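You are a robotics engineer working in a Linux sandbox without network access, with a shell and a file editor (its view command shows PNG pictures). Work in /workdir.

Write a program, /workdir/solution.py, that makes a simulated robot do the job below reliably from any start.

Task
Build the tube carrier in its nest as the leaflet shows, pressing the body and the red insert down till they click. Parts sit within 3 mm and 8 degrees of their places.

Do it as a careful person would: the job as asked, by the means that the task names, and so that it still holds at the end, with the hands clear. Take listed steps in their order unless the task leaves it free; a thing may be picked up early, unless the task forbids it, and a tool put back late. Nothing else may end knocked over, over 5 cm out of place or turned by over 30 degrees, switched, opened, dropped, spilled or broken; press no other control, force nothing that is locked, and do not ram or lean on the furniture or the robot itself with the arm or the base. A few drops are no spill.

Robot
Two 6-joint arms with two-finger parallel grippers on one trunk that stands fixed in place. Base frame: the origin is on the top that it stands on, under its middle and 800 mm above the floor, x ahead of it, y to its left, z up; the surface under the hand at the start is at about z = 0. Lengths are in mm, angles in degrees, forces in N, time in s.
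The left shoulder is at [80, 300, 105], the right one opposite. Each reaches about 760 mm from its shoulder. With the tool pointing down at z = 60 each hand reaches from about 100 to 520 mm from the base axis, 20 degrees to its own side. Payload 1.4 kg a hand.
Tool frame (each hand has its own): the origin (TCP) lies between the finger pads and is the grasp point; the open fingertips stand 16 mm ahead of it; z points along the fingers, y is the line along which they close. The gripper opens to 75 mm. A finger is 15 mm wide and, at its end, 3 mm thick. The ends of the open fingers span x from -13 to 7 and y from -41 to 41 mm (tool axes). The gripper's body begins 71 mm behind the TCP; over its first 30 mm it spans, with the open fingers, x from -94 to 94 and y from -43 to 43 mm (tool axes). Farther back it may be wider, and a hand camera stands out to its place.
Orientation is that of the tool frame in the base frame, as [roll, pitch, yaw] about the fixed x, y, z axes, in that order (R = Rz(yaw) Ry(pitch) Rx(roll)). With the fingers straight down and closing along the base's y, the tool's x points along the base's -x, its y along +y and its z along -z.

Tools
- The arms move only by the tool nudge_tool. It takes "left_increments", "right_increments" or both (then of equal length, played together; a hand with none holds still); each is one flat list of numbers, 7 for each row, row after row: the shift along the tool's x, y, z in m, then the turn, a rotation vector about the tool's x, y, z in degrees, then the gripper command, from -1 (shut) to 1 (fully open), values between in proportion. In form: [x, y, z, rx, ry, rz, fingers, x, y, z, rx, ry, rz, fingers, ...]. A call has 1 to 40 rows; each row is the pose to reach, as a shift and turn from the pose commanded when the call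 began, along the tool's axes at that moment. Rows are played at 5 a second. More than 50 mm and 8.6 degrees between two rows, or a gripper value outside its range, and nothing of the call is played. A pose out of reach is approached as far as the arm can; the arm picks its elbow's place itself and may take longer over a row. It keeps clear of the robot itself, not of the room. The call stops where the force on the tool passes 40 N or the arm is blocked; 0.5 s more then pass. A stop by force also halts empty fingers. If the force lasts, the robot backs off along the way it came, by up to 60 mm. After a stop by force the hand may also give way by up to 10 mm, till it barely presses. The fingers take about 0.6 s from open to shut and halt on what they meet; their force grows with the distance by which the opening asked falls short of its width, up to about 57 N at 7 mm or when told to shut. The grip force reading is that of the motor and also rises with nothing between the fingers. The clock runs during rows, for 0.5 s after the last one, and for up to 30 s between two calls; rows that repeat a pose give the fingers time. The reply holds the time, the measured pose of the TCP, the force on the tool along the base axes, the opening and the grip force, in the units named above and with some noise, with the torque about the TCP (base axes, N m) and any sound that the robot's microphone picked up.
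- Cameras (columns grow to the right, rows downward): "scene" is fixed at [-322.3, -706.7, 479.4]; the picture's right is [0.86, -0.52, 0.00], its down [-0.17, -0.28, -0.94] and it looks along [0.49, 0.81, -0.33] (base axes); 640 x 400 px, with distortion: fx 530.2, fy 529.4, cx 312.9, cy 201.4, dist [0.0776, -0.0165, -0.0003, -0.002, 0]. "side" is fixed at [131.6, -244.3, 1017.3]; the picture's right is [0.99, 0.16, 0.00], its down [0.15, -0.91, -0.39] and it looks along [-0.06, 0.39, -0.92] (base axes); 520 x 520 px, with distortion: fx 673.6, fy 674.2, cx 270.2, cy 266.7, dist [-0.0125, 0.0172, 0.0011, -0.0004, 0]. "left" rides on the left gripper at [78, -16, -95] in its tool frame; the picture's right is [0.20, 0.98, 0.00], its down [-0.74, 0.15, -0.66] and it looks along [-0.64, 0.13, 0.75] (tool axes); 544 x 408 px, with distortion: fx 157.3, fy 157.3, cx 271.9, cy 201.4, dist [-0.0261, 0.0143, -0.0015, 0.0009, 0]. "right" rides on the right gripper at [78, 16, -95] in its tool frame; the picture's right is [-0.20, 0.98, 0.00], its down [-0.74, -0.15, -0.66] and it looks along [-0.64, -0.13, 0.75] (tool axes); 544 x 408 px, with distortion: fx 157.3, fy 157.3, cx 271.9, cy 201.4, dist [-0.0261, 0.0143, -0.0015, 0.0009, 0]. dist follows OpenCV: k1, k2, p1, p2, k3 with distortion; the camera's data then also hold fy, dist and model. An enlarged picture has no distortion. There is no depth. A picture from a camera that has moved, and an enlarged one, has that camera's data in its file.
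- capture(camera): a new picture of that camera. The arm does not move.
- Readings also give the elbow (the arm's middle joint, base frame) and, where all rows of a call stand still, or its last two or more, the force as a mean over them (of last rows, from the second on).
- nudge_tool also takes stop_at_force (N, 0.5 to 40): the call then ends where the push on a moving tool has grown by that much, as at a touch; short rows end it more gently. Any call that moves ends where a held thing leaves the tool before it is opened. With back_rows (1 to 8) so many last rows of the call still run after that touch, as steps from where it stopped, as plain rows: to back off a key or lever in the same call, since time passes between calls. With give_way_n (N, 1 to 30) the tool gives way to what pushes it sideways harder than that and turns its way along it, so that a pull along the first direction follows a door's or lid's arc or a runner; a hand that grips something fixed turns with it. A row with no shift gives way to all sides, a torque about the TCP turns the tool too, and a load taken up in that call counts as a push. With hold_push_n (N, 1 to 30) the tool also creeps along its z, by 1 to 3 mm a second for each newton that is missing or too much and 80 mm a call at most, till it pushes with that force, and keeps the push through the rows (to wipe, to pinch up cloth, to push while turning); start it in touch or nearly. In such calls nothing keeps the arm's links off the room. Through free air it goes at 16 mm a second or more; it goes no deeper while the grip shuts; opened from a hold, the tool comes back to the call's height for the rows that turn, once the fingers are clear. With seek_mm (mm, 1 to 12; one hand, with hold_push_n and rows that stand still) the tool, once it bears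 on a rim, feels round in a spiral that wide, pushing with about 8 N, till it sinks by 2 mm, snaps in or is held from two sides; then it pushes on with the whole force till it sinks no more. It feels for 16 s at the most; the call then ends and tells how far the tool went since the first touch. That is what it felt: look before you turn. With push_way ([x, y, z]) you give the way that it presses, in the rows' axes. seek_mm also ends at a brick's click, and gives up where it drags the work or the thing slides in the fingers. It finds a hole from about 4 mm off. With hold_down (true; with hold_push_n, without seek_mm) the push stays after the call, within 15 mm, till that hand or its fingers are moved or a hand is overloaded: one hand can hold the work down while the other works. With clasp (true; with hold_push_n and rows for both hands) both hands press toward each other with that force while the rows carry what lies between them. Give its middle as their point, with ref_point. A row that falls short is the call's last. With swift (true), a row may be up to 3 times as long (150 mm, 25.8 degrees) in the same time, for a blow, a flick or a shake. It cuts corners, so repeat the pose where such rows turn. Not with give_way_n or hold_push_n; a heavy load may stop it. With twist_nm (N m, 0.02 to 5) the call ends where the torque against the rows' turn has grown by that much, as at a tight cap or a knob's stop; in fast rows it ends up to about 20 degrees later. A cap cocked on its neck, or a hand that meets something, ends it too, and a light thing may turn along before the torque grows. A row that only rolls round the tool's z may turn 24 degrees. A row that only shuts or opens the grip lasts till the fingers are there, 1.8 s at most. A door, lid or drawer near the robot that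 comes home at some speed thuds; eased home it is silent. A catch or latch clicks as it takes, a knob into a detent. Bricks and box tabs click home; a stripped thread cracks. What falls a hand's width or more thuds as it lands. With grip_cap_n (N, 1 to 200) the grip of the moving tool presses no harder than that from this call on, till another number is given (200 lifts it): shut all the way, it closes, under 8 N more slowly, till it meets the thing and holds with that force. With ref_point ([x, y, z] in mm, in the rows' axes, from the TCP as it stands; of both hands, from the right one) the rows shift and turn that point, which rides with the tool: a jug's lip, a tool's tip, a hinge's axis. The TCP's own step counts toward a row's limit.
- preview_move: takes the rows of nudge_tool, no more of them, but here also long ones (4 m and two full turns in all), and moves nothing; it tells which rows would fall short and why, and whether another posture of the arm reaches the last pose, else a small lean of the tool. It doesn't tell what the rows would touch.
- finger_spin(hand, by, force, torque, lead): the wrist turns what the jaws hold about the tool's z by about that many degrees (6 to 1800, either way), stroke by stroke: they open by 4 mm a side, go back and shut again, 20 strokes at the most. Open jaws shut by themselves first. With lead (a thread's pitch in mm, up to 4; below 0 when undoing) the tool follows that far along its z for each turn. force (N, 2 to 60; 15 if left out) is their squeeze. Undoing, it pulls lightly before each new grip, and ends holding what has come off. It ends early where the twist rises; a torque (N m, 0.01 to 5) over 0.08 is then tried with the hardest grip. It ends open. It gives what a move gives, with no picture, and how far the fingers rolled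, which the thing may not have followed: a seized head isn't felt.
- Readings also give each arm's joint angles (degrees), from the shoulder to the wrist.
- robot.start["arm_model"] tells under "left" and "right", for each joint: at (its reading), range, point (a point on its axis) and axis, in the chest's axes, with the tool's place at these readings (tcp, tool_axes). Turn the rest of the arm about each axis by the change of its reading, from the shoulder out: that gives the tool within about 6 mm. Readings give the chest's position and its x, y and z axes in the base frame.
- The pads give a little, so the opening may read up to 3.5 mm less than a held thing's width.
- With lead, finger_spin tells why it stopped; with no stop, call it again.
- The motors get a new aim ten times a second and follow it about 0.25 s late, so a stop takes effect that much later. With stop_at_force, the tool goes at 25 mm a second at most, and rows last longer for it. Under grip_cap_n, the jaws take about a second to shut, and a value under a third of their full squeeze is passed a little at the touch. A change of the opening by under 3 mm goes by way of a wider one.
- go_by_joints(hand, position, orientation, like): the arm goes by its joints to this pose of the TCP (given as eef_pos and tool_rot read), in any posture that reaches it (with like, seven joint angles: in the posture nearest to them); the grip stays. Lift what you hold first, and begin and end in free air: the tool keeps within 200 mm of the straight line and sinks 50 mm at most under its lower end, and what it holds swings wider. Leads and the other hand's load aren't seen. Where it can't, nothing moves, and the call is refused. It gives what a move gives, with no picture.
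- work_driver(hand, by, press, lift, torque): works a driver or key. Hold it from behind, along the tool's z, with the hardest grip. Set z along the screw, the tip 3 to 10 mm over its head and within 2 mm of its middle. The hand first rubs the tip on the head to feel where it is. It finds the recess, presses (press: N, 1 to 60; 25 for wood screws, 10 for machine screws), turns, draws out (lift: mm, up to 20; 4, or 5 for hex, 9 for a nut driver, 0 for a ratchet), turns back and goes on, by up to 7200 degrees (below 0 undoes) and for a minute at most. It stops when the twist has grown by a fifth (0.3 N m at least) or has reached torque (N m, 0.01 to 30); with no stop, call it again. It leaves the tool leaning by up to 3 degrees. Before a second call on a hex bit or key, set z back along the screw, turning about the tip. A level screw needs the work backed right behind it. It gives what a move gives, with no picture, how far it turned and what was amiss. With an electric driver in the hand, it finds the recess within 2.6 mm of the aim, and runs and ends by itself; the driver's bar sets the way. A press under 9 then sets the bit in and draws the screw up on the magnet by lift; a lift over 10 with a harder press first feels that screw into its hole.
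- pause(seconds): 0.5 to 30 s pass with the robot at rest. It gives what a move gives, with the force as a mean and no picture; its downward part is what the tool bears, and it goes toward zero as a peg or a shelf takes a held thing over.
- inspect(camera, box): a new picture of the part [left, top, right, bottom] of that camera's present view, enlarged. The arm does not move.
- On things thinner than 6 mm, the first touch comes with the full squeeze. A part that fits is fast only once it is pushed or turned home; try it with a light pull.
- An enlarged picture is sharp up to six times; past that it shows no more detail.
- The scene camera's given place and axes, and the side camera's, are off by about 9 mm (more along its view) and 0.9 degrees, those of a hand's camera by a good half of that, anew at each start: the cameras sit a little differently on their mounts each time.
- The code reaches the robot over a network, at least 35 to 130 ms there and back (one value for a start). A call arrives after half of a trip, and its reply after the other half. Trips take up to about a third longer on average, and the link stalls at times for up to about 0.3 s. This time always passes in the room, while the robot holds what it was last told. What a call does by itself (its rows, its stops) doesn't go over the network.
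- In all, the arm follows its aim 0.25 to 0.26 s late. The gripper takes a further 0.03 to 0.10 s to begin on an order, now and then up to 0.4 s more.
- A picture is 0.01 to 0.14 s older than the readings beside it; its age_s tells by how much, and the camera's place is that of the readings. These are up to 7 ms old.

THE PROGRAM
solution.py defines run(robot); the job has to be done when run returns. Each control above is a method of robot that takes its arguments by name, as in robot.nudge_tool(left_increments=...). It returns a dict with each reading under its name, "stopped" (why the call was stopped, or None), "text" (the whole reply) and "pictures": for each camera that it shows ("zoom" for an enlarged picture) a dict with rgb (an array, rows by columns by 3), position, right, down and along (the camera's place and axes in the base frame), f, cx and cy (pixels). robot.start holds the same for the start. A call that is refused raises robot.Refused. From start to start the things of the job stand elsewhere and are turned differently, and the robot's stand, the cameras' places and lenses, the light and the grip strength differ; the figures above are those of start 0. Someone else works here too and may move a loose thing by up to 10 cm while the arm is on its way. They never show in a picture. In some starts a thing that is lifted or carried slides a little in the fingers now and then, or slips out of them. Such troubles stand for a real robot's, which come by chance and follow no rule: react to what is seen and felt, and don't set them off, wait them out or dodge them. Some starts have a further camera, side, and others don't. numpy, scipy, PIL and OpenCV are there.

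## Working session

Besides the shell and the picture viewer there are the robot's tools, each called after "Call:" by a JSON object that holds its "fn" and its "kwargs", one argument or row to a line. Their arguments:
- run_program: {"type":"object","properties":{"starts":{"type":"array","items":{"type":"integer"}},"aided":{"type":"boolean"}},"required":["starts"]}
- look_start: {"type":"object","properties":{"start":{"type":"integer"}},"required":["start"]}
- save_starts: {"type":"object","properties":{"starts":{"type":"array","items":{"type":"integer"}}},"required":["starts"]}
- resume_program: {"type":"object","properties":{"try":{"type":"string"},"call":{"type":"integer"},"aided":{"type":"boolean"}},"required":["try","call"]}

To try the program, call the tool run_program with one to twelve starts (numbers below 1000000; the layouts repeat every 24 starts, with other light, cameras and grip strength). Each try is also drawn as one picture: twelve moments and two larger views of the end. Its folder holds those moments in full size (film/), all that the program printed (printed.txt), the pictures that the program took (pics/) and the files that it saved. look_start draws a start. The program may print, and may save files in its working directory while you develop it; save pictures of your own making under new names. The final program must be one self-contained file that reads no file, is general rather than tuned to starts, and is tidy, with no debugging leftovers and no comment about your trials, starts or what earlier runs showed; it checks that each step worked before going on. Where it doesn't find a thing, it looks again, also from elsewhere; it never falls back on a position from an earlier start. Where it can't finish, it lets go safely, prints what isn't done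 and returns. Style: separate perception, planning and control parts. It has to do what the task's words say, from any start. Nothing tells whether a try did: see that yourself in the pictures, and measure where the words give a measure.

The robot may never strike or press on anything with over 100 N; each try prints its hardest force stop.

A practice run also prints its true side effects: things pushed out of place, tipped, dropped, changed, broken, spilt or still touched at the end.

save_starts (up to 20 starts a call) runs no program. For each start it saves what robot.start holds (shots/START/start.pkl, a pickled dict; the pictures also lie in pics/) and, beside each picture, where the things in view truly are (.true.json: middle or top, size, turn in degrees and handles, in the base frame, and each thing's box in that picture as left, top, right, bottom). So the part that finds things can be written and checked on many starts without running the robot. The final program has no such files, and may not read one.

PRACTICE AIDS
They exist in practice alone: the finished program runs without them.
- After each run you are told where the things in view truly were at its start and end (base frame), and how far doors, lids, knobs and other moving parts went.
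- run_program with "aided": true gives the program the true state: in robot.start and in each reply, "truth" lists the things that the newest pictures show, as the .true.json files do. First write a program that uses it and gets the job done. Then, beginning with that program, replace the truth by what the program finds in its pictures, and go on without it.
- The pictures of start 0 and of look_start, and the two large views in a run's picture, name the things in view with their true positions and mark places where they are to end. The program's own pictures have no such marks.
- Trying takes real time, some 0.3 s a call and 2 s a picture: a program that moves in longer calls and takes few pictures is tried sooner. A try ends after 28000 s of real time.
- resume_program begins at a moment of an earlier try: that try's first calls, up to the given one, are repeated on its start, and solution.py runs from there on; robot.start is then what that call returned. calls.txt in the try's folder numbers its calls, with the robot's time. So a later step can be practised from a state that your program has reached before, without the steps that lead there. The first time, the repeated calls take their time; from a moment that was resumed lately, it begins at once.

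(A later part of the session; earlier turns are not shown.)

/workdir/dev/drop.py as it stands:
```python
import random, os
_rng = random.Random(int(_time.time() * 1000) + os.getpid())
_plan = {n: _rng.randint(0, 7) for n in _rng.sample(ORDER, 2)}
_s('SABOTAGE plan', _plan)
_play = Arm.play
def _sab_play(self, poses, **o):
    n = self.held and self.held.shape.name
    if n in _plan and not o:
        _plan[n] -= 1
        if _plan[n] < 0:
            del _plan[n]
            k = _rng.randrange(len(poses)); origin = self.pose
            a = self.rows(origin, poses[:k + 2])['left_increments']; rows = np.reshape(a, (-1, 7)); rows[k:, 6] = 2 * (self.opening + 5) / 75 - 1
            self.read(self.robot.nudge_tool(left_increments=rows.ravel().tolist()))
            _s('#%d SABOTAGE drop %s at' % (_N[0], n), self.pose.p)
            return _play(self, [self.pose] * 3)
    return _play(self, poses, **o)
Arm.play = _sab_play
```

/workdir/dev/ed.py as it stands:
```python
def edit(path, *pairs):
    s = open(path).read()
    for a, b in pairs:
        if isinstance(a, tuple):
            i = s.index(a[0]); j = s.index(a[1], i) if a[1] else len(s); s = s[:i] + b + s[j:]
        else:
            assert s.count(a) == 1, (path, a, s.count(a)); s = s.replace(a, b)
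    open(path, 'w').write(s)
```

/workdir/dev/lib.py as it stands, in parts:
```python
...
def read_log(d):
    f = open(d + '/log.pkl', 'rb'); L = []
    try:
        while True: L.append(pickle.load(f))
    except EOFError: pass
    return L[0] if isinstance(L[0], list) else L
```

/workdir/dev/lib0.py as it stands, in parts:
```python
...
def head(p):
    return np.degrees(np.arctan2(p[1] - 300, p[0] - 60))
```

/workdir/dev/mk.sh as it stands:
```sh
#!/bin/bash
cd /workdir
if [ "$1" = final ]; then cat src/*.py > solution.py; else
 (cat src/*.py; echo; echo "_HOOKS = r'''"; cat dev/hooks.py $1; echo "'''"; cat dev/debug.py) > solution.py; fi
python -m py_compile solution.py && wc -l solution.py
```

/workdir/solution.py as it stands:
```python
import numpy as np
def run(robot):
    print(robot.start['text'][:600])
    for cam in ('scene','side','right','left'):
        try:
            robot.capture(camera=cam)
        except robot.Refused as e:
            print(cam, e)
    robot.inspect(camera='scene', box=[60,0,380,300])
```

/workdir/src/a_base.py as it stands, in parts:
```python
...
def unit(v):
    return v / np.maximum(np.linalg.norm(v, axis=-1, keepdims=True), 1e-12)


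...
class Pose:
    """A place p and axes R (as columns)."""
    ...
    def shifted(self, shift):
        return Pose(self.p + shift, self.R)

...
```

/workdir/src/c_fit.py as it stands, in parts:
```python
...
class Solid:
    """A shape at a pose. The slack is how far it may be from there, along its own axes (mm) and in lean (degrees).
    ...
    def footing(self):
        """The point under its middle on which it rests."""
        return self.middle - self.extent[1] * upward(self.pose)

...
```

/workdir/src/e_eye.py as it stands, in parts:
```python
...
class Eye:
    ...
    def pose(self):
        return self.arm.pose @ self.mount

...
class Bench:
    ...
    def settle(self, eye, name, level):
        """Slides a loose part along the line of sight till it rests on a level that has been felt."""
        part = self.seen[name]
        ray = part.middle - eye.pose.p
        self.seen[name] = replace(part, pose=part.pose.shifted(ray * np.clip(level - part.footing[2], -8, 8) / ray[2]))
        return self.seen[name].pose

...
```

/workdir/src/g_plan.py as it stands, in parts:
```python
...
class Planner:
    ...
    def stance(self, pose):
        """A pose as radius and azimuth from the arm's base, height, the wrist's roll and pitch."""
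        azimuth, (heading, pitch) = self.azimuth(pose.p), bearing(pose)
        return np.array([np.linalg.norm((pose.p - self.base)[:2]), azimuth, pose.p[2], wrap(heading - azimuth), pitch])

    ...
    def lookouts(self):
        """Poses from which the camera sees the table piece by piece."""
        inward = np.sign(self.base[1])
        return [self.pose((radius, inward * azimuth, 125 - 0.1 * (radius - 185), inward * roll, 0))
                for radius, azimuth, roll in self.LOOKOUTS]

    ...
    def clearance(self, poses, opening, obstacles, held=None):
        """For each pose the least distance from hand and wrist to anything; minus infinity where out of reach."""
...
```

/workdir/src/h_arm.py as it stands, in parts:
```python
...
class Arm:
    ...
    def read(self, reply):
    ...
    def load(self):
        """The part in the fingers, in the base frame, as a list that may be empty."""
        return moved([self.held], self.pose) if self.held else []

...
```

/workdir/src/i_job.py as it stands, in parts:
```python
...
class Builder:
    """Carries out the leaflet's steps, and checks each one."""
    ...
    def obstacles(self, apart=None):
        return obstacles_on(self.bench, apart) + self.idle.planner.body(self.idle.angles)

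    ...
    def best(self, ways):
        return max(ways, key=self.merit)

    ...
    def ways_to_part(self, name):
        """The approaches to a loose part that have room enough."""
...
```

View /workdir/dev/a.png

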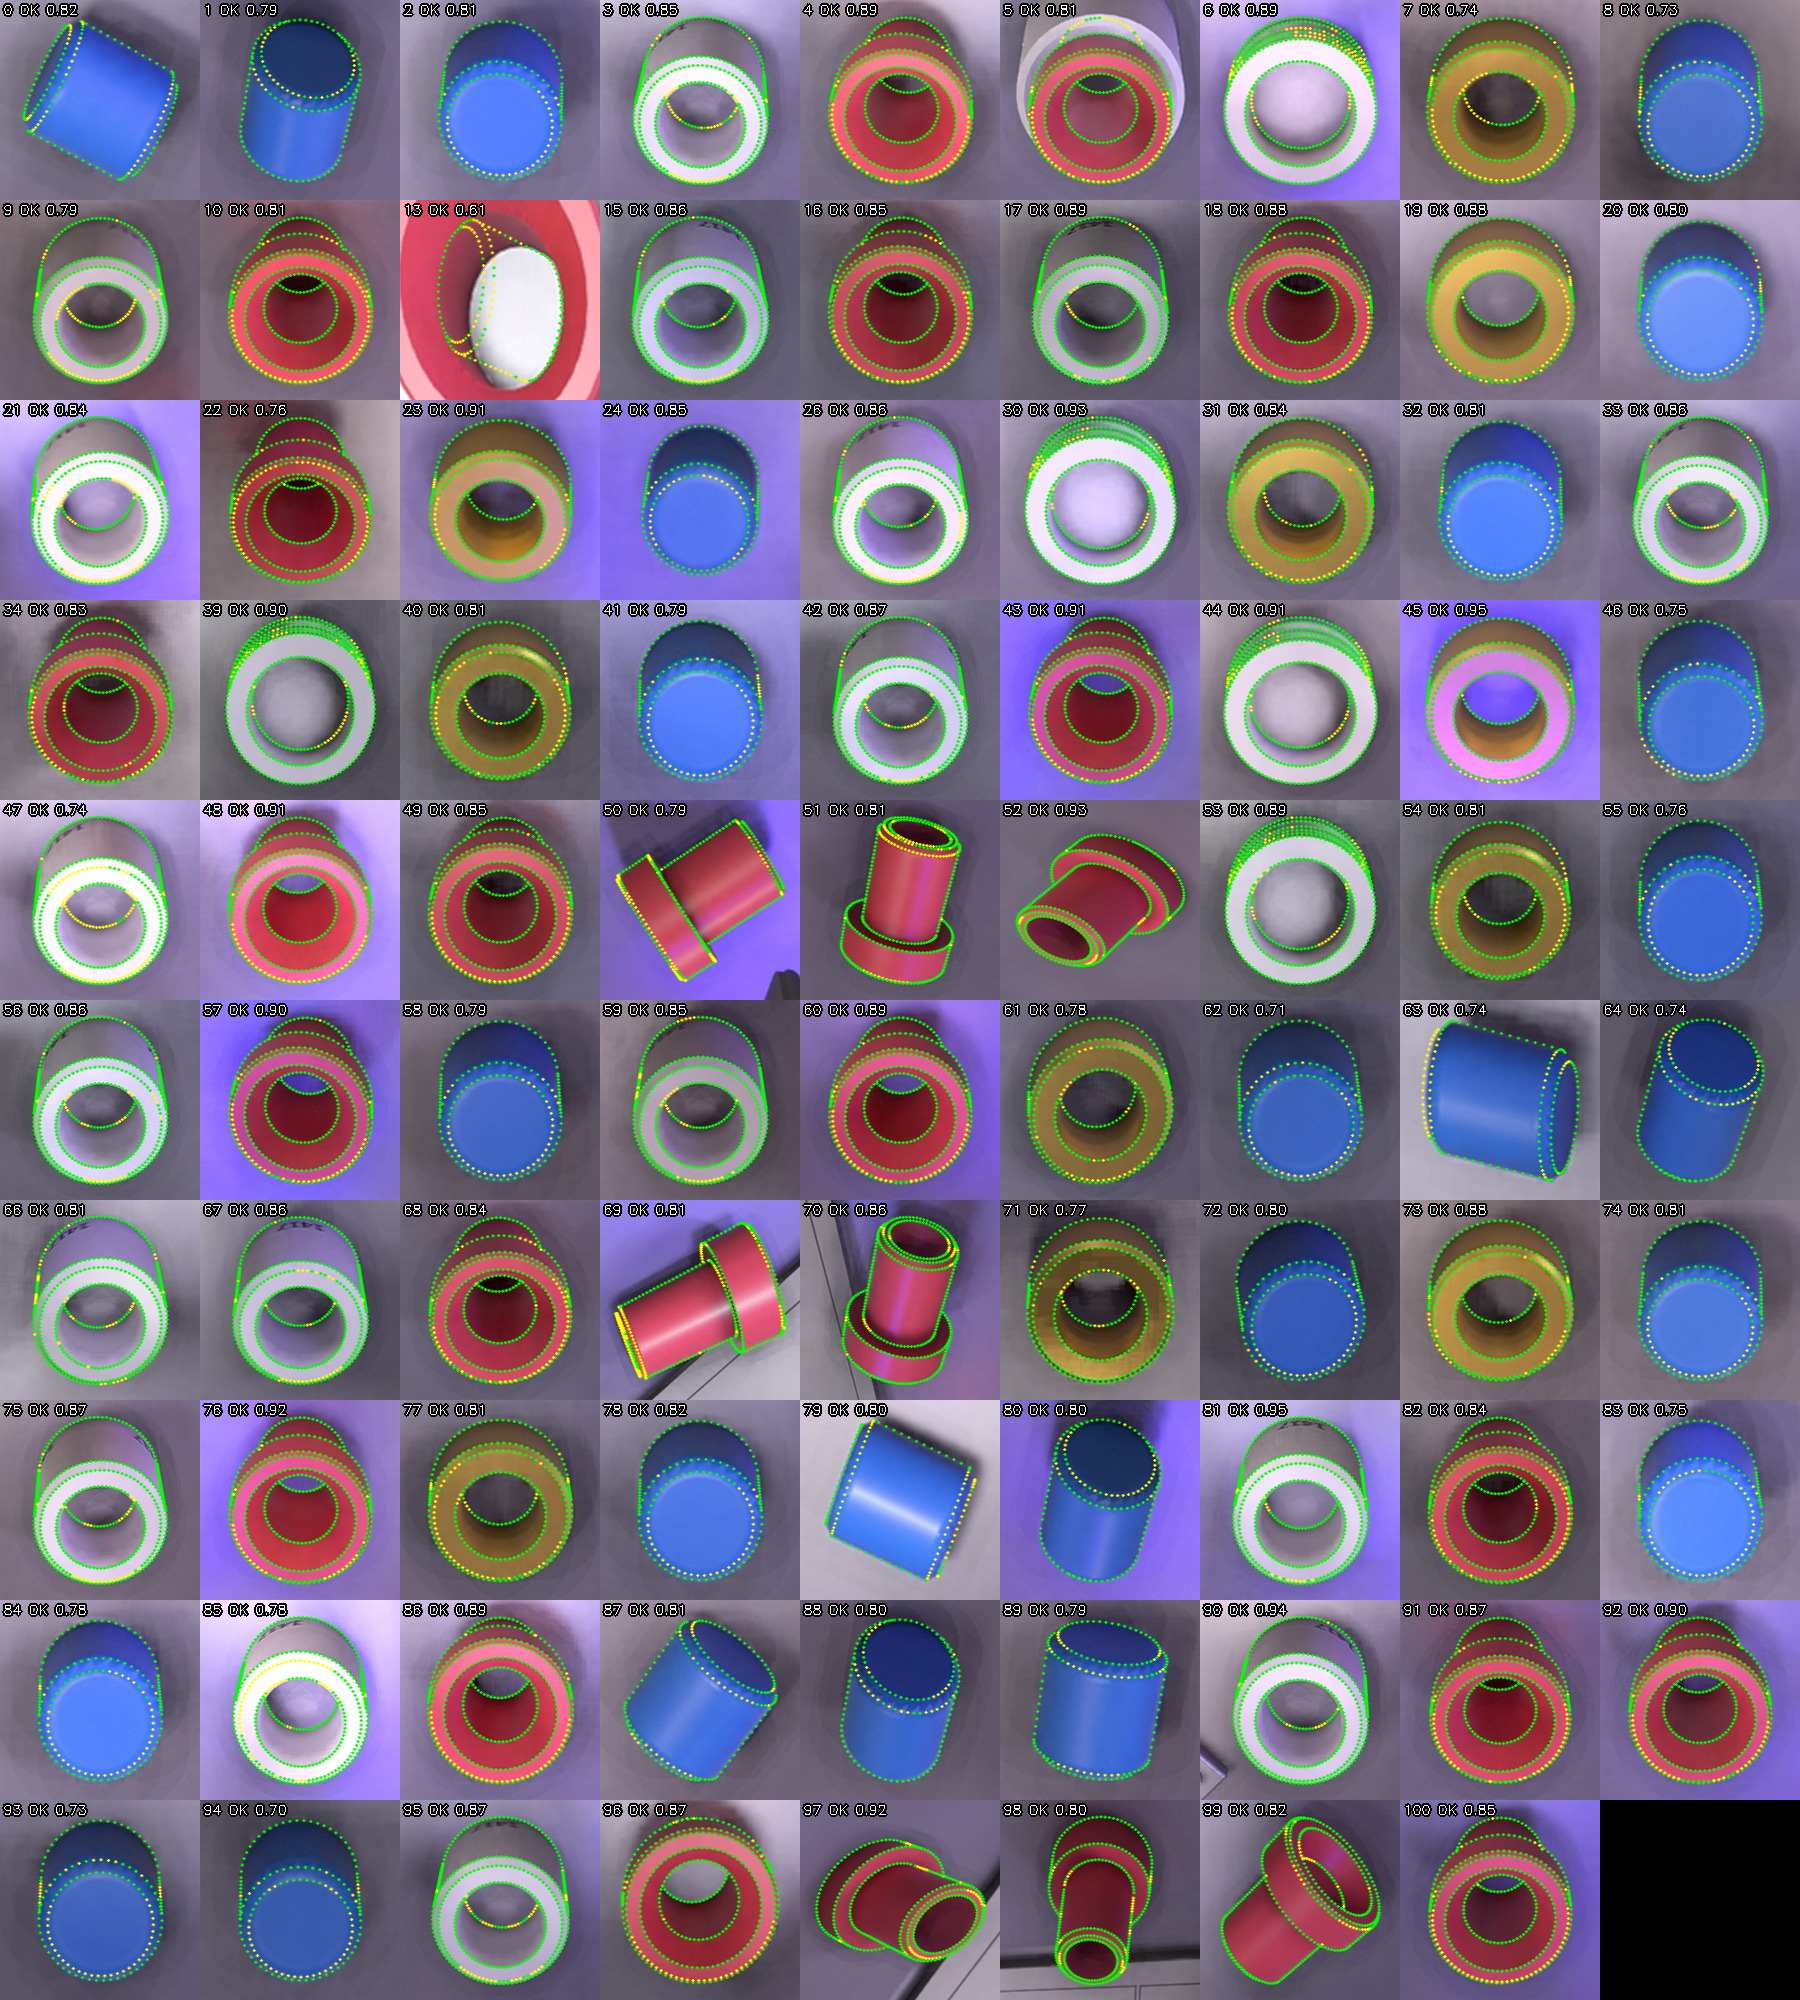

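```bash
cd /workdir; python - <<'P'
exec(open('dev/ed.py').read())
edit('src/e_eye.py',
('''        """Slides a loose part along the line of sight till it rests on a level that has been felt."""
        part = self.seen[name]
        ray = part.middle - eye.pose.p
        self.seen[name] = replace(part, pose=part.pose.shifted(ray * np.clip(level - part.footing[2], -8, 8) / ray[2]))
''','''        """Slides a loose part along the line of sight toward a level that has been felt; less if that line is flat."""
        part = self.seen[name]
        ray = unit(part.middle - eye.pose.p)
        slide = np.clip(level - part.footing[2], -8, 8) * ray[2] / (ray[2] ** 2 + 0.1)
        self.seen[name] = replace(part, pose=part.pose.shifted(slide * ray))
'''))
P
python dev/show.py 027_start19 579 583 588 029_start1 177 180; python - <<'P'
import pickle
t=pickle.load(open('/workdir/dev/truths.pkl','rb')); print(type(t), list(t)[:3] if isinstance(t,dict) else t[:1]); 
print(t[0] if 0 in t else '')
P
```

```text
<class 'dict'> [0, 1, 2]
[{'name': 'ribbed carrier foot', 'centre': [171.0, 138.0, 9.0], 'size': [37.0, 37.0, 17.0], 'yaw': -89.0, 'tilt': 0, 'foot_top_z': [0.0, 17.0]}, {'name': 'brass ballast ring', 'centre': [175.0, -8.0, 6.0], 'size': [24.0, 24.0, 12.0], 'yaw': 91.0, 'tilt': 0, 'foot_top_z': [0.0, 12.0]}, {'name': 'blue chip capsule', 'centre': [166.0, -45.0, 6.0], 'size': [12.0, 12.0, 12.0], 'yaw': -113.0, 'tilt': 0, 'foot_top_z': [0.0, 12.0]}, {'name': 'numbered carrier body', 'centre': [37.0, 160.0, 15.0], 'size': [33.0, 33.0, 29.0], 'yaw': -123.0, 'tilt': 0, 'foot_top_z': [0.0, 29.0]}, {'name': 'red funnel insert', 'centre': [216.0, 235.0, 14.0], 'size': [27.0, 27.0, 28.0], 'yaw': 148.0, 'tilt': 0, 'foot_top_z': [0.0, 28.0]}, {'name': 'red plug', 'centre': [327.0, -327.0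, 7.0], 'size': [14.0, 14.0, 52.0], 'yaw': -90.0, 'tilt': 90, 'foot_top_z': [0.0, 14.0]}, {'name': 'carrier leaflet', 'centre': [407.0, 227.0, 133.0], 'size': [420.0, 193.0, 265.0], 'yaw': -92.0, 'tilt': 0, 'foot_top_z': [0.0, 265.0]}, {'name': 'red plug', 'centre': [327.0, -263.0, 7.0], 'size': [14.0, 14.0, 52.0], 'yaw': -90.0, 'tilt': 90, 'foot_top_z': [0.0, 14.0]}, {'name': 'blue plug', 'centre': [327.0, -393.0, 7.0], 'size': [14.0, 14.0, 52.0], 'yaw': -90.0, 'tilt': 90, 'foot_top_z': [0.0, 14.0]}, {'name': 'green plug', 'centre': [327.0, -197.0, 7.0], 'size': [14.0, 14.0, 52.0], 'yaw': -90.0, 'tilt': 90, 'foot_top_z': [0.0, 14.0]}, {'name': 'red lead', 'centre': [200.0, -295.0, 3.0], 'corners': [[117.0, -316.0, 2.0], [303.0, -327.0, 7.0], [303.0, -263.0, 7.0], [120.0, -270.0, 2.0]], 'top_z': 7.0}, {'name': 'green plug', 'centre': [327.0, -133.0, 7.0], 'size': [14.0, 14.0, 52.0], 'yaw': -90.0, 'tilt': 90, 'foot_top_z': [0.0, 14.0]}, {'name': 'green lead', 'centre': [200.0, -165.0, 3.0], 'corners': [[120.0, -189.0, 2.0], [303.0, -197.0, 7.0], [303.0, -133.0, 7.0], [119.0, -146.0, 2.0]], 'top_z': 7.0}]
```

View /workdir/dev/a.png

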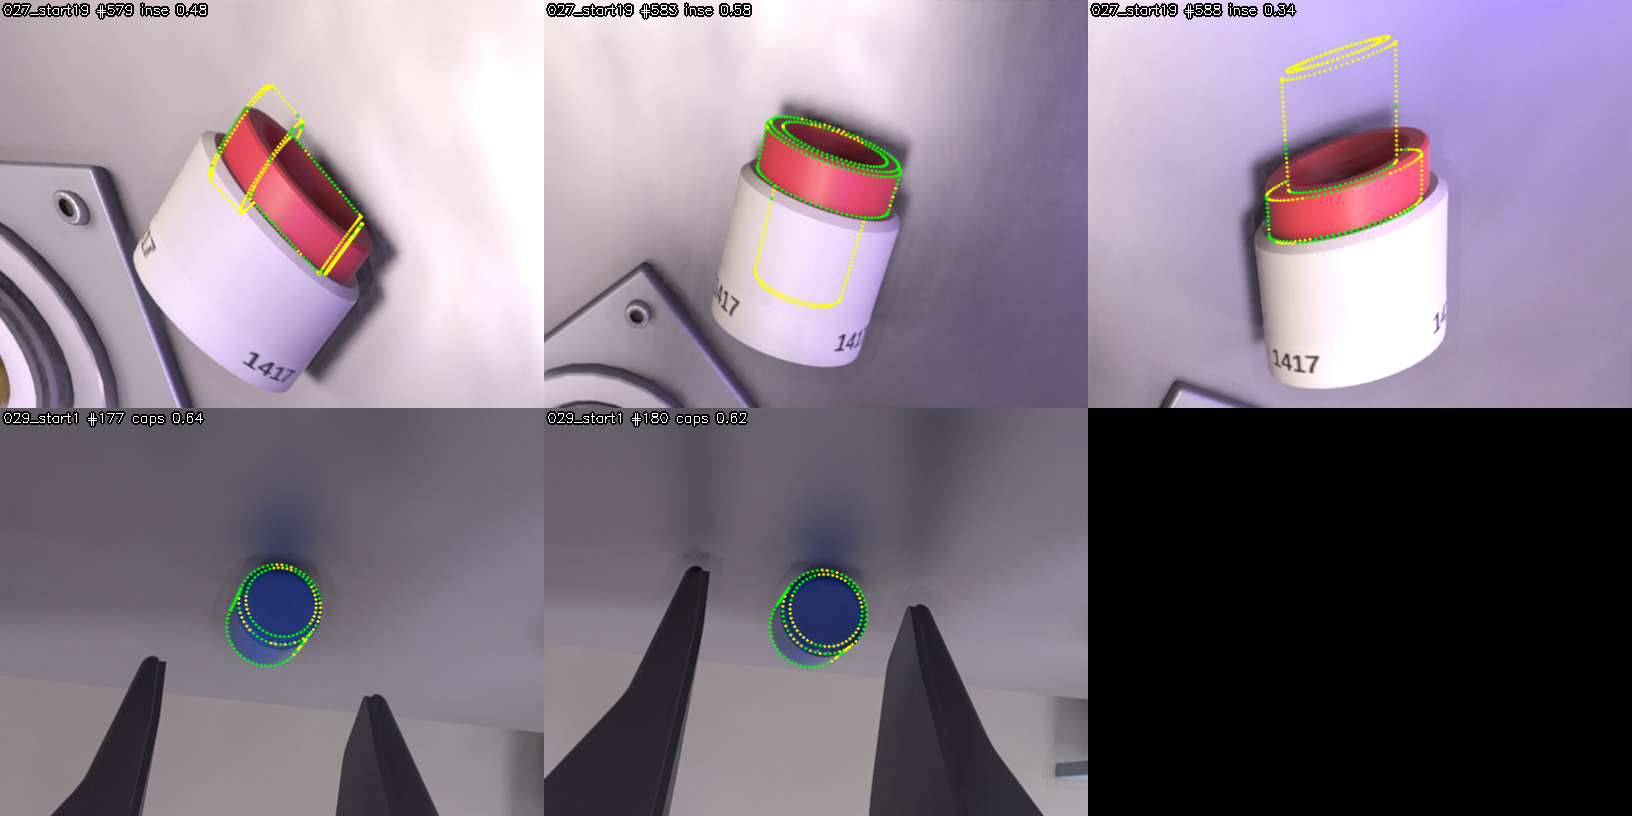

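```bash
cd /workdir; cat > dev/an40.py <<'P'
exec(open('/workdir/dev/lib.py').read())
st=read_log('/workdir/runs/029_start4')[0][2]
class R: start=st; Refused=Exception
b=Builder(R()); 
b.bench.seen['nest']=Solid(SHAPES['nest'],Pose((182,100,6)))
old=obstacles_on
T=pickle.load(open('/workdir/dev/truths.pkl','rb'))
pts=[(t['name'].split()[-1],t['centre'][:2]) for s in T for t in T[s] if t['name'].split()[-1] in ORDER and (np.hypot(*t['centre'][:2])<150 or t['centre'][1]<-60)]
pts+=[('capsule',p) for p in ((-17,93),(0,75),(-60,100),(26,-132),(-30,-84),(0,-100),(65,0),(50,-50),(40,50))]
for name,p in pts:
    row=[]
    for f in (lambda *a:[o for i,o in enumerate(old(*a)) if i!=3],old):
        obstacles_on=f
        b.bench.seen[name]=Solid(SHAPES[name],Pose((*p,0)))
        ways=b.ways_to_part(name)
        row.append('none' if not ways else '%s c%.0f'%(b.arm.planner.stance(b.best(ways).hover)[3:].round(),b.best(ways).clearance))
        del b.bench.seen[name]
    if row[0]!=row[1] or 'none' in row: print(name,p,*row,sep=' | ')
print(len(pts))
for l in b.arm.planner.lookouts(): print(round(b.arm.planner.clearance([l],75,b.obstacles())[0]),end=' ')
P
time python dev/an40.py
```

```text
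insert | [59.0, -134.0] | [-100.    0.] c30 | [100.   0.] c33
capsule | (-60, 100) | [-90.   0.] c19 | [-90.   0.] c18
capsule | (26, -132) | [-100.    0.] c30 | [100.   0.] c38
capsule | (-30, -84) | [-60.   0.] c7 | [50.  0.] c6
32
51 51 21 87 51 92 75 75 52 103 -31 53 92 51 
real	1m4.612s
user	0m59.114s
sys	0m5.662s
```

```bash
cd /workdir; rm dev/recog.pkl; dev/mk.sh dev/drop.py; df -h /workdir | tail -1; du -sh runs
```

```text
1773 solution.py
/dev/vda        252G  7.4G   74G  10% /
5.8G	runs
```

Call:
{"fn": "run_program", "kwargs": {
  "starts": [33,34,35,38,27,25,47,40],
  "aided": true
}}

```text
start 33: the program ran to its end; ended at 296 s after 281 calls; force stops 0; side effects: none; picture: runs/031_start33/film.png
truly, at the start (base frame, mm): ribbed carrier foot middle [234.0, 265.0, 9.0], turned 6.0 degrees; brass ballast ring middle [114.0, 115.0, 6.0], turned -86.0 degrees; blue chip capsule middle [277.0, 83.0, 6.0], turned -142.0 degrees; numbered carrier body middle [240.0, 341.0, 15.0], turned -109.0 degrees; red funnel insert middle [122.0, 202.0, 14.0], turned -88.0 degrees; blue plug middle [377.0, -293.0, 7.0], turned -90.0 degrees; red plug middle [377.0, -227.0, 7.0], turned -90.0 degrees; carrier leaflet middle [443.0, 288.0, 133.0], turned -94.0 degrees; red plug middle [377.0, -163.0, 7.0], turned -90.0 degrees; red lead middle [250.0, -195.0, 3.0]; green plug middle [377.0, -97.0, 7.0], turned -90.0 degrees; green plug middle [377.0, -33.0, 7.0], turned -90.0 degrees; green lead middle [250.0, -65.0, 3.0]
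truly, at the end (base frame, mm): ribbed carrier foot middle [183.0, 149.0, 15.0], turned -4.0 degrees; brass ballast ring middle [183.0, 149.0, 21.0], turned -61.0 degrees; blue chip capsule middle [184.0, 150.0, 21.0], turned -73.0 degrees; numbered carrier body middle [183.0, 149.0, 38.0], turned -142.0 degrees; red funnel insert middle [183.0, 149.0, 46.0], turned -90.0 degrees; blue plug middle [377.0, -293.0, 7.0], turned -90.0 degrees; red plug middle [377.0, -227.0, 7.0], turned -90.0 degrees; red plug middle [377.0, -163.0, 7.0], turned -90.0 degrees; carrier leaflet middle [443.0, 288.0, 133.0], turned -94.0 degrees; red lead middle [250.0, -195.0, 3.0]; green plug middle [377.0, -97.0, 7.0], turned -90.0 degrees; green plug middle [377.0, -33.0, 7.0], turned -90.0 degrees; green lead middle [250.0, -65.0, 3.0]
SABOTAGE plan {'ring': 4, 'insert': 7}
#88 SABOTAGE drop ring at [181.9 159.9  66.9]
#89 !! put_in: the ring is not in the fingers
#204 snap
#244 SABOTAGE drop insert at [181.7 155.5 101.2]
#245 !! put_in: the insert is not in the fingers
#275 snap
END calls 281 pics 96 t 296 real 672 cpu 121 mem 177

start 34: the program ran to its end; ended at 448 s after 422 calls; force stops 0; side effects: none; picture: runs/031_start34/film.png
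truly, at the start (base frame, mm): ribbed carrier foot middle [279.0, 121.0, 9.0], turned -18.0 degrees; brass ballast ring middle [236.0, -23.0, 6.0], turned 100.0 degrees; blue chip capsule middle [181.0, 125.0, 6.0], turned -69.0 degrees; numbered carrier body middle [149.0, 168.0, 15.0], turned -100.0 degrees; red funnel insert middle [95.0, -59.0, 14.0], turned -55.0 degrees; red plug middle [377.0, -327.0, 7.0], turned -90.0 degrees; red plug middle [377.0, -263.0, 7.0], turned -90.0 degrees; blue plug middle [377.0, -393.0, 7.0], turned -90.0 degrees; green plug middle [377.0, -197.0, 7.0], turned -90.0 degrees; carrier leaflet middle [431.0, 216.0, 133.0], turned -90.0 degrees; red lead middle [250.0, -295.0, 3.0]; green plug middle [377.0, -133.0, 7.0], turned -90.0 degrees; green lead middle [250.0, -165.0, 3.0]
truly, at the end (base frame, mm): ribbed carrier foot middle [182.0, 50.0, 15.0], turned 7.0 degrees; brass ballast ring middle [182.0, 51.0, 21.0], turned 98.0 degrees; blue chip capsule middle [183.0, 51.0, 21.0], turned -108.0 degrees; numbered carrier body middle [182.0, 50.0, 38.0], turned -105.0 degrees; red funnel insert middle [182.0, 50.0, 46.0], turned -14.0 degrees; red plug middle [377.0, -327.0, 7.0], turned -90.0 degrees; red plug middle [377.0, -263.0, 7.0], turned -90.0 degrees; blue plug middle [377.0, -393.0, 7.0], turned -90.0 degrees; green plug middle [377.0, -197.0, 7.0], turned -90.0 degrees; red lead middle [250.0, -295.0, 3.0]; carrier leaflet middle [431.0, 216.0, 133.0], turned -90.0 degrees; green plug middle [377.0, -133.0, 7.0], turned -90.0 degrees; green lead middle [250.0, -165.0, 3.0]
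SABOTAGE plan {'body': 3, 'insert': 0}
#211 SABOTAGE drop body at [185.6  53.7  87.6]
#212 !! put_in: the body is not in the fingers
#251 stopped in row 19 (left hand): the force on the tool changed by as muc
#283 stopped in row 18 (left hand): the force on the tool changed by as muc
#338 snap
#370 SABOTAGE drop insert at [100.1 -54.4  64.9]
#371 !! pick: the insert is not in the fingers
#416 snap
END calls 422 pics 135 t 448 real 885 cpu 162 mem 173

start 35: the program ran to its end; ended at 488 s after 411 calls; force stops 0; side effects: none; picture: runs/031_start35/film.png
truly, at the start (base frame, mm): ribbed carrier foot middle [83.0, 133.0, 9.0], turned 45.0 degrees; brass ballast ring middle [281.0, 145.0, 6.0], turned 92.0 degrees; blue chip capsule middle [147.0, 130.0, 6.0], turned -77.0 degrees; numbered carrier body middle [124.0, -34.0, 15.0], turned 163.0 degrees; red funnel insert middle [263.0, 240.0, 14.0], turned 13.0 degrees; red plug middle [377.0, -327.0, 7.0], turned -90.0 degrees; red plug middle [377.0, -263.0, 7.0], turned -90.0 degrees; blue plug middle [377.0, -393.0, 7.0], turned -90.0 degrees; green plug middle [377.0, -197.0, 7.0], turned -90.0 degrees; carrier leaflet middle [467.0, 238.0, 133.0], turned -76.0 degrees; red lead middle [250.0, -295.0, 3.0]; green plug middle [377.0, -133.0, 7.0], turned -90.0 degrees; green lead middle [250.0, -165.0, 3.0]
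truly, at the end (base frame, mm): ribbed carrier foot middle [184.0, 50.0, 15.0], turned 23.0 degrees; brass ballast ring middle [184.0, 49.0, 21.0], turned 64.0 degrees; blue chip capsule middle [184.0, 49.0, 21.0], turned -77.0 degrees; numbered carrier body middle [184.0, 50.0, 38.0], turned 178.0 degrees; red funnel insert middle [184.0, 50.0, 46.0], turned 139.0 degrees; red plug middle [377.0, -327.0, 7.0], turned -90.0 degrees; red plug middle [377.0, -263.0, 7.0], turned -90.0 degrees; blue plug middle [377.0, -393.0, 7.0], turned -90.0 degrees; green plug middle [377.0, -197.0, 7.0], turned -90.0 degrees; red lead middle [250.0, -295.0, 3.0]; green plug middle [377.0, -133.0, 7.0], turned -90.0 degrees; carrier leaflet middle [467.0, 238.0, 133.0], turned -76.0 degrees; green lead middle [250.0, -165.0, 3.0]
SABOTAGE plan {'ring': 2, 'insert': 1}
#92 SABOTAGE drop ring at [230.4  81.5 109.3]
#93 !! place: the ring is not in the fingers
#95 check_seat ring False
#96 check_seat ring False
#256 snap
#287 SABOTAGE drop insert at [260.9 240.4  89.1]
#288 !! pick: the insert is not in the fingers
#323 stopped in row 18 (left hand): the force on the tool changed by as muc
#352 stopped in row 12 (left hand): the held thing left the tool; the comma
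#352 !! set_down: the insert is not in the fingers
#404 snap
END calls 411 pics 139 t 488 real 952 cpu 190 mem 193

start 38: the program ran to its end; ended at 656 s after 551 calls; force stops 0; side effects: none; picture: runs/031_start38/film.png
truly, at the start (base frame, mm): ribbed carrier foot middle [90.0, 126.0, 9.0], turned 58.0 degrees; brass ballast ring middle [117.0, 38.0, 6.0], turned 148.0 degrees; blue chip capsule middle [108.0, -125.0, 6.0], turned -113.0 degrees; numbered carrier body middle [224.0, 280.0, 15.0], turned 42.0 degrees; red funnel insert middle [222.0, 174.0, 14.0], turned 119.0 degrees; red plug middle [377.0, -277.0, 7.0], turned -90.0 degrees; blue plug middle [377.0, -343.0, 7.0], turned -90.0 degrees; red plug middle [377.0, -213.0, 7.0], turned -90.0 degrees; carrier leaflet middle [444.0, 206.0, 133.0], turned -92.0 degrees; green plug middle [377.0, -147.0, 7.0], turned -90.0 degrees; red lead middle [250.0, -245.0, 3.0]; green plug middle [377.0, -83.0, 7.0], turned -90.0 degrees; green lead middle [250.0, -115.0, 3.0]
truly, at the end (base frame, mm): ribbed carrier foot middle [183.0, 99.0, 15.0], turned -93.0 degrees; brass ballast ring middle [182.0, 99.0, 21.0], turned 167.0 degrees; blue chip capsule middle [182.0, 98.0, 21.0], turned 9.0 degrees; numbered carrier body middle [183.0, 99.0, 38.0], turned -25.0 degrees; red funnel insert middle [183.0, 99.0, 46.0], turned 97.0 degrees; red plug middle [377.0, -277.0, 7.0], turned -90.0 degrees; blue plug middle [377.0, -343.0, 7.0], turned -90.0 degrees; red plug middle [377.0, -213.0, 7.0], turned -90.0 degrees; green plug middle [377.0, -147.0, 7.0], turned -90.0 degrees; red lead middle [250.0, -245.0, 3.0]; carrier leaflet middle [444.0, 206.0, 133.0], turned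 -92.0 degrees; green plug middle [377.0, -83.0, 7.0], turned -90.0 degrees; green lead middle [250.0, -115.0, 3.0]
!! set_down: the way is blocked
#151 !! set_down: the way is blocked
#156 stopped in row 14 (left hand): the force on the tool changed by as muc
#189 stopped in row 3 (left hand): the held thing left the tool; the comman
#189 !! set_down: the foot is not in the fingers
#384 SABOTAGE drop body at [229.8 214.2 106.5]
#385 !! place: the body is not in the fingers
#416 stopped in row 1 (left hand): the held thing left the tool; the comman
#416 !! place: the body is not in the fingers
#465 snap
#495 SABOTAGE drop insert at [217.4 177.7  58.1]
#496 !! pick: the insert is not in the fingers
#545 snap
END calls 551 pics 165 t 656 real 1240 cpu 298 mem 191

start 27: the program ran to its end; ended at 390 s after 337 calls; force stops 0; side effects: none; picture: runs/031_start27/film.png
truly, at the start (base frame, mm): ribbed carrier foot middle [186.0, 93.0, 9.0], turned 175.0 degrees; brass ballast ring middle [177.0, 147.0, 6.0], turned 118.0 degrees; blue chip capsule middle [196.0, -33.0, 6.0], turned 46.0 degrees; numbered carrier body middle [119.0, 175.0, 15.0], turned -113.0 degrees; red funnel insert middle [158.0, -106.0, 14.0], turned 94.0 degrees; red plug middle [327.0, -313.0, 7.0], turned -90.0 degrees; green plug middle [327.0, -247.0, 7.0], turned -90.0 degrees; red plug middle [327.0, -377.0, 7.0], turned -90.0 degrees; green plug middle [327.0, -183.0, 7.0], turned -90.0 degrees; red lead middle [200.0, -345.0, 3.0]; green lead middle [200.0, -215.0, 3.0]; blue plug middle [327.0, -443.0, 7.0], turned -90.0 degrees; carrier leaflet middle [357.0, 224.0, 133.0], turned -93.0 degrees; label roll middle [591.0, 643.0, 147.0], turned -180.0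 degrees
truly, at the end (base frame, mm): ribbed carrier foot middle [132.0, 0.0, 15.0], turned 138.0 degrees; brass ballast ring middle [132.0, 0.0, 21.0], turned 114.0 degrees; blue chip capsule middle [132.0, -1.0, 21.0], turned 16.0 degrees; numbered carrier body middle [132.0, 0.0, 38.0], turned -155.0 degrees; red funnel insert middle [132.0, 0.0, 46.0], turned 23.0 degrees; red plug middle [327.0, -313.0, 7.0], turned -90.0 degrees; green plug middle [327.0, -247.0, 7.0], turned -90.0 degrees; red plug middle [327.0, -377.0, 7.0], turned -90.0 degrees; carrier leaflet middle [357.0, 224.0, 133.0], turned -93.0 degrees; green plug middle [327.0, -183.0, 7.0], turned -90.0 degrees; red lead middle [200.0, -345.0, 3.0]; green lead middle [200.0, -215.0, 3.0]; blue plug middle [327.0, -443.0, 7.0], turned -90.0 degrees
SABOTAGE plan {'body': 5, 'ring': 6}
#45 !! grip: the foot has moved
#107 stopped in row 3 (left hand): the force on the tool changed by as much
#151 SABOTAGE drop ring at [111.1 -14.9  61.7]
#152 !! put_in: the ring is not in the fingers
#236 SABOTAGE drop body at [111.7 -13.3  82.7]
#237 !! put_in: the body is not in the fingers
#270 snap
#330 snap
END calls 337 pics 120 t 390 real 836 cpu 174 mem 195

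start 25: the program ran to its end; ended at 483 s after 393 calls; force stops 0; side effects: none; picture: runs/031_start25/film.png
truly, at the start (base frame, mm): ribbed carrier foot middle [164.0, 141.0, 9.0], turned 147.0 degrees; brass ballast ring middle [288.0, 163.0, 6.0], turned -180.0 degrees; blue chip capsule middle [14.0, 114.0, 6.0], turned -116.0 degrees; numbered carrier body middle [132.0, -79.0, 15.0], turned 66.0 degrees; red funnel insert middle [250.0, 94.0, 14.0], turned 72.0 degrees; red plug middle [377.0, -327.0, 7.0], turned -90.0 degrees; red plug middle [377.0, -263.0, 7.0], turned -90.0 degrees; blue plug middle [377.0, -393.0, 7.0], turned -90.0 degrees; carrier leaflet middle [431.0, 237.0, 133.0], turned -89.0 degrees; green plug middle [377.0, -197.0, 7.0], turned -90.0 degrees; red lead middle [250.0, -295.0, 3.0]; green plug middle [377.0, -133.0, 7.0], turned -90.0 degrees; green lead middle [250.0, -165.0, 3.0]
truly, at the end (base frame, mm): ribbed carrier foot middle [182.0, 50.0, 15.0], turned 77.0 degrees; brass ballast ring middle [182.0, 51.0, 21.0], turned -113.0 degrees; blue chip capsule middle [181.0, 51.0, 21.0], turned -127.0 degrees; numbered carrier body middle [182.0, 50.0, 38.0], turned 121.0 degrees; red funnel insert middle [182.0, 50.0, 46.0], turned 104.0 degrees; red plug middle [377.0, -327.0, 7.0], turned -90.0 degrees; red plug middle [377.0, -263.0, 7.0], turned -90.0 degrees; blue plug middle [377.0, -393.0, 7.0], turned -90.0 degrees; green plug middle [377.0, -197.0, 7.0], turned -90.0 degrees; carrier leaflet middle [431.0, 237.0, 133.0], turned -89.0 degrees; red lead middle [250.0, -295.0, 3.0]; green plug middle [377.0, -133.0, 7.0], turned -90.0 degrees; green lead middle [250.0, -165.0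, 3.0]
SABOTAGE plan {'foot': 1, 'body': 4}
#31 !! grip: the foot has moved
#60 SABOTAGE drop foot at [189.2 221.8 106. ]
#61 !! pick: the foot is not in the fingers
#91 stopped in row 9 (left hand): the held thing left the tool; the comman
#91 !! place: the foot is not in the fingers
#278 SABOTAGE drop body at [190.   70.4  82.7]
#279 !! put_in: the body is not in the fingers
#338 snap
#385 snap
END calls 393 pics 137 t 483 real 950 cpu 213 mem 172

start 47: the program ran to its end; ended at 320 s after 274 calls; force stops 0; side effects: none; picture: runs/031_start47/film.png
truly, at the start (base frame, mm): ribbed carrier foot middle [146.0, 247.0, 9.0], turned 140.0 degrees; brass ballast ring middle [93.0, 68.0, 6.0], turned 48.0 degrees; blue chip capsule middle [115.0, -79.0, 6.0], turned -96.0 degrees; numbered carrier body middle [81.0, 167.0, 15.0], turned 79.0 degrees; red funnel insert middle [138.0, 149.0, 14.0], turned -17.0 degrees; red plug middle [377.0, -327.0, 7.0], turned -90.0 degrees; red plug middle [377.0, -263.0, 7.0], turned -90.0 degrees; carrier leaflet middle [422.0, 237.0, 133.0], turned -83.0 degrees; blue plug middle [377.0, -393.0, 7.0], turned -90.0 degrees; green plug middle [377.0, -197.0, 7.0], turned -90.0 degrees; red lead middle [250.0, -295.0, 3.0]; green plug middle [377.0, -133.0, 7.0], turned -90.0 degrees; green lead middle [250.0, -165.0, 3.0]
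truly, at the end (base frame, mm): ribbed carrier foot middle [182.0, 51.0, 15.0], turned 80.0 degrees; brass ballast ring middle [182.0, 51.0, 21.0], turned 6.0 degrees; blue chip capsule middle [181.0, 51.0, 21.0], turned -48.0 degrees; numbered carrier body middle [182.0, 51.0, 38.0], turned 78.0 degrees; red funnel insert middle [182.0, 51.0, 46.0], turned -38.0 degrees; red plug middle [377.0, -327.0, 7.0], turned -90.0 degrees; red plug middle [377.0, -263.0, 7.0], turned -90.0 degrees; blue plug middle [377.0, -393.0, 7.0], turned -90.0 degrees; green plug middle [377.0, -197.0, 7.0], turned -90.0 degrees; carrier leaflet middle [422.0, 237.0, 133.0], turned -83.0 degrees; red lead middle [250.0, -295.0, 3.0]; green plug middle [377.0, -133.0, 7.0], turned -90.0 degrees; green lead middle [250.0, -165.0, 3.0]
SABOTAGE plan {'insert': 4, 'body': 6}
#191 SABOTAGE drop body at [181.5  53.8  69.7]
#206 snap
#238 SABOTAGE drop insert at [180.1  54.7 112.8]
#239 !! put_in: the insert is not in the fingers
#265 snap
END calls 274 pics 97 t 320 real 718 cpu 132 mem 177

start 40: the program ran to its end; ended at 327 s after 282 calls; force stops 0; side effects: none; picture: runs/031_start40/film.png
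truly, at the start (base frame, mm): ribbed carrier foot middle [130.0, 439.0, 9.0], turned -89.0 degrees; brass ballast ring middle [167.0, 502.0, 6.0], turned 157.0 degrees; blue chip capsule middle [277.0, 194.0, 6.0], turned 92.0 degrees; numbered carrier body middle [259.0, 308.0, 15.0], turned -85.0 degrees; red funnel insert middle [226.0, 162.0, 14.0], turned 109.0 degrees; blue plug middle [377.0, -193.0, 7.0], turned -90.0 degrees; red plug middle [377.0, -127.0, 7.0], turned -90.0 degrees; red plug middle [377.0, -63.0, 7.0], turned -90.0 degrees; red lead middle [250.0, -95.0, 3.0]; green plug middle [377.0, 3.0, 7.0], turned -90.0 degrees; carrier leaflet middle [449.0, 475.0, 133.0], turned -84.0 degrees; green plug middle [377.0, 67.0, 7.0], turned -90.0 degrees; green lead middle [250.0, 35.0, 3.0]
truly, at the end (base frame, mm): ribbed carrier foot middle [184.0, 250.0, 15.0], turned -89.0 degrees; brass ballast ring middle [183.0, 250.0, 21.0], turned 108.0 degrees; blue chip capsule middle [184.0, 250.0, 21.0], turned 143.0 degrees; numbered carrier body middle [184.0, 250.0, 38.0], turned -171.0 degrees; red funnel insert middle [184.0, 250.0, 46.0], turned 136.0 degrees; blue plug middle [377.0, -193.0, 7.0], turned -90.0 degrees; red plug middle [377.0, -127.0, 7.0], turned -90.0 degrees; green lead middle [250.0, 35.0, 3.0]; red plug middle [377.0, -63.0, 7.0], turned -90.0 degrees; red lead middle [250.0, -95.0, 3.0]; green plug middle [377.0, 67.0, 7.0], turned -90.0 degrees; green plug middle [377.0, 3.0, 7.0], turned -90.0 degrees
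SABOTAGE plan {'insert': 3, 'ring': 6}
#101 SABOTAGE drop ring at [182.9 244.2  57.1]
#102 !! put_in: the ring is not in the fingers
#189 snap
#225 SABOTAGE drop insert at [177.6 246.6 110.3]
#226 !! put_in: the insert is not in the fingers
#271 snap
END calls 282 pics 97 t 327 real 661 cpu 108 mem 191
```

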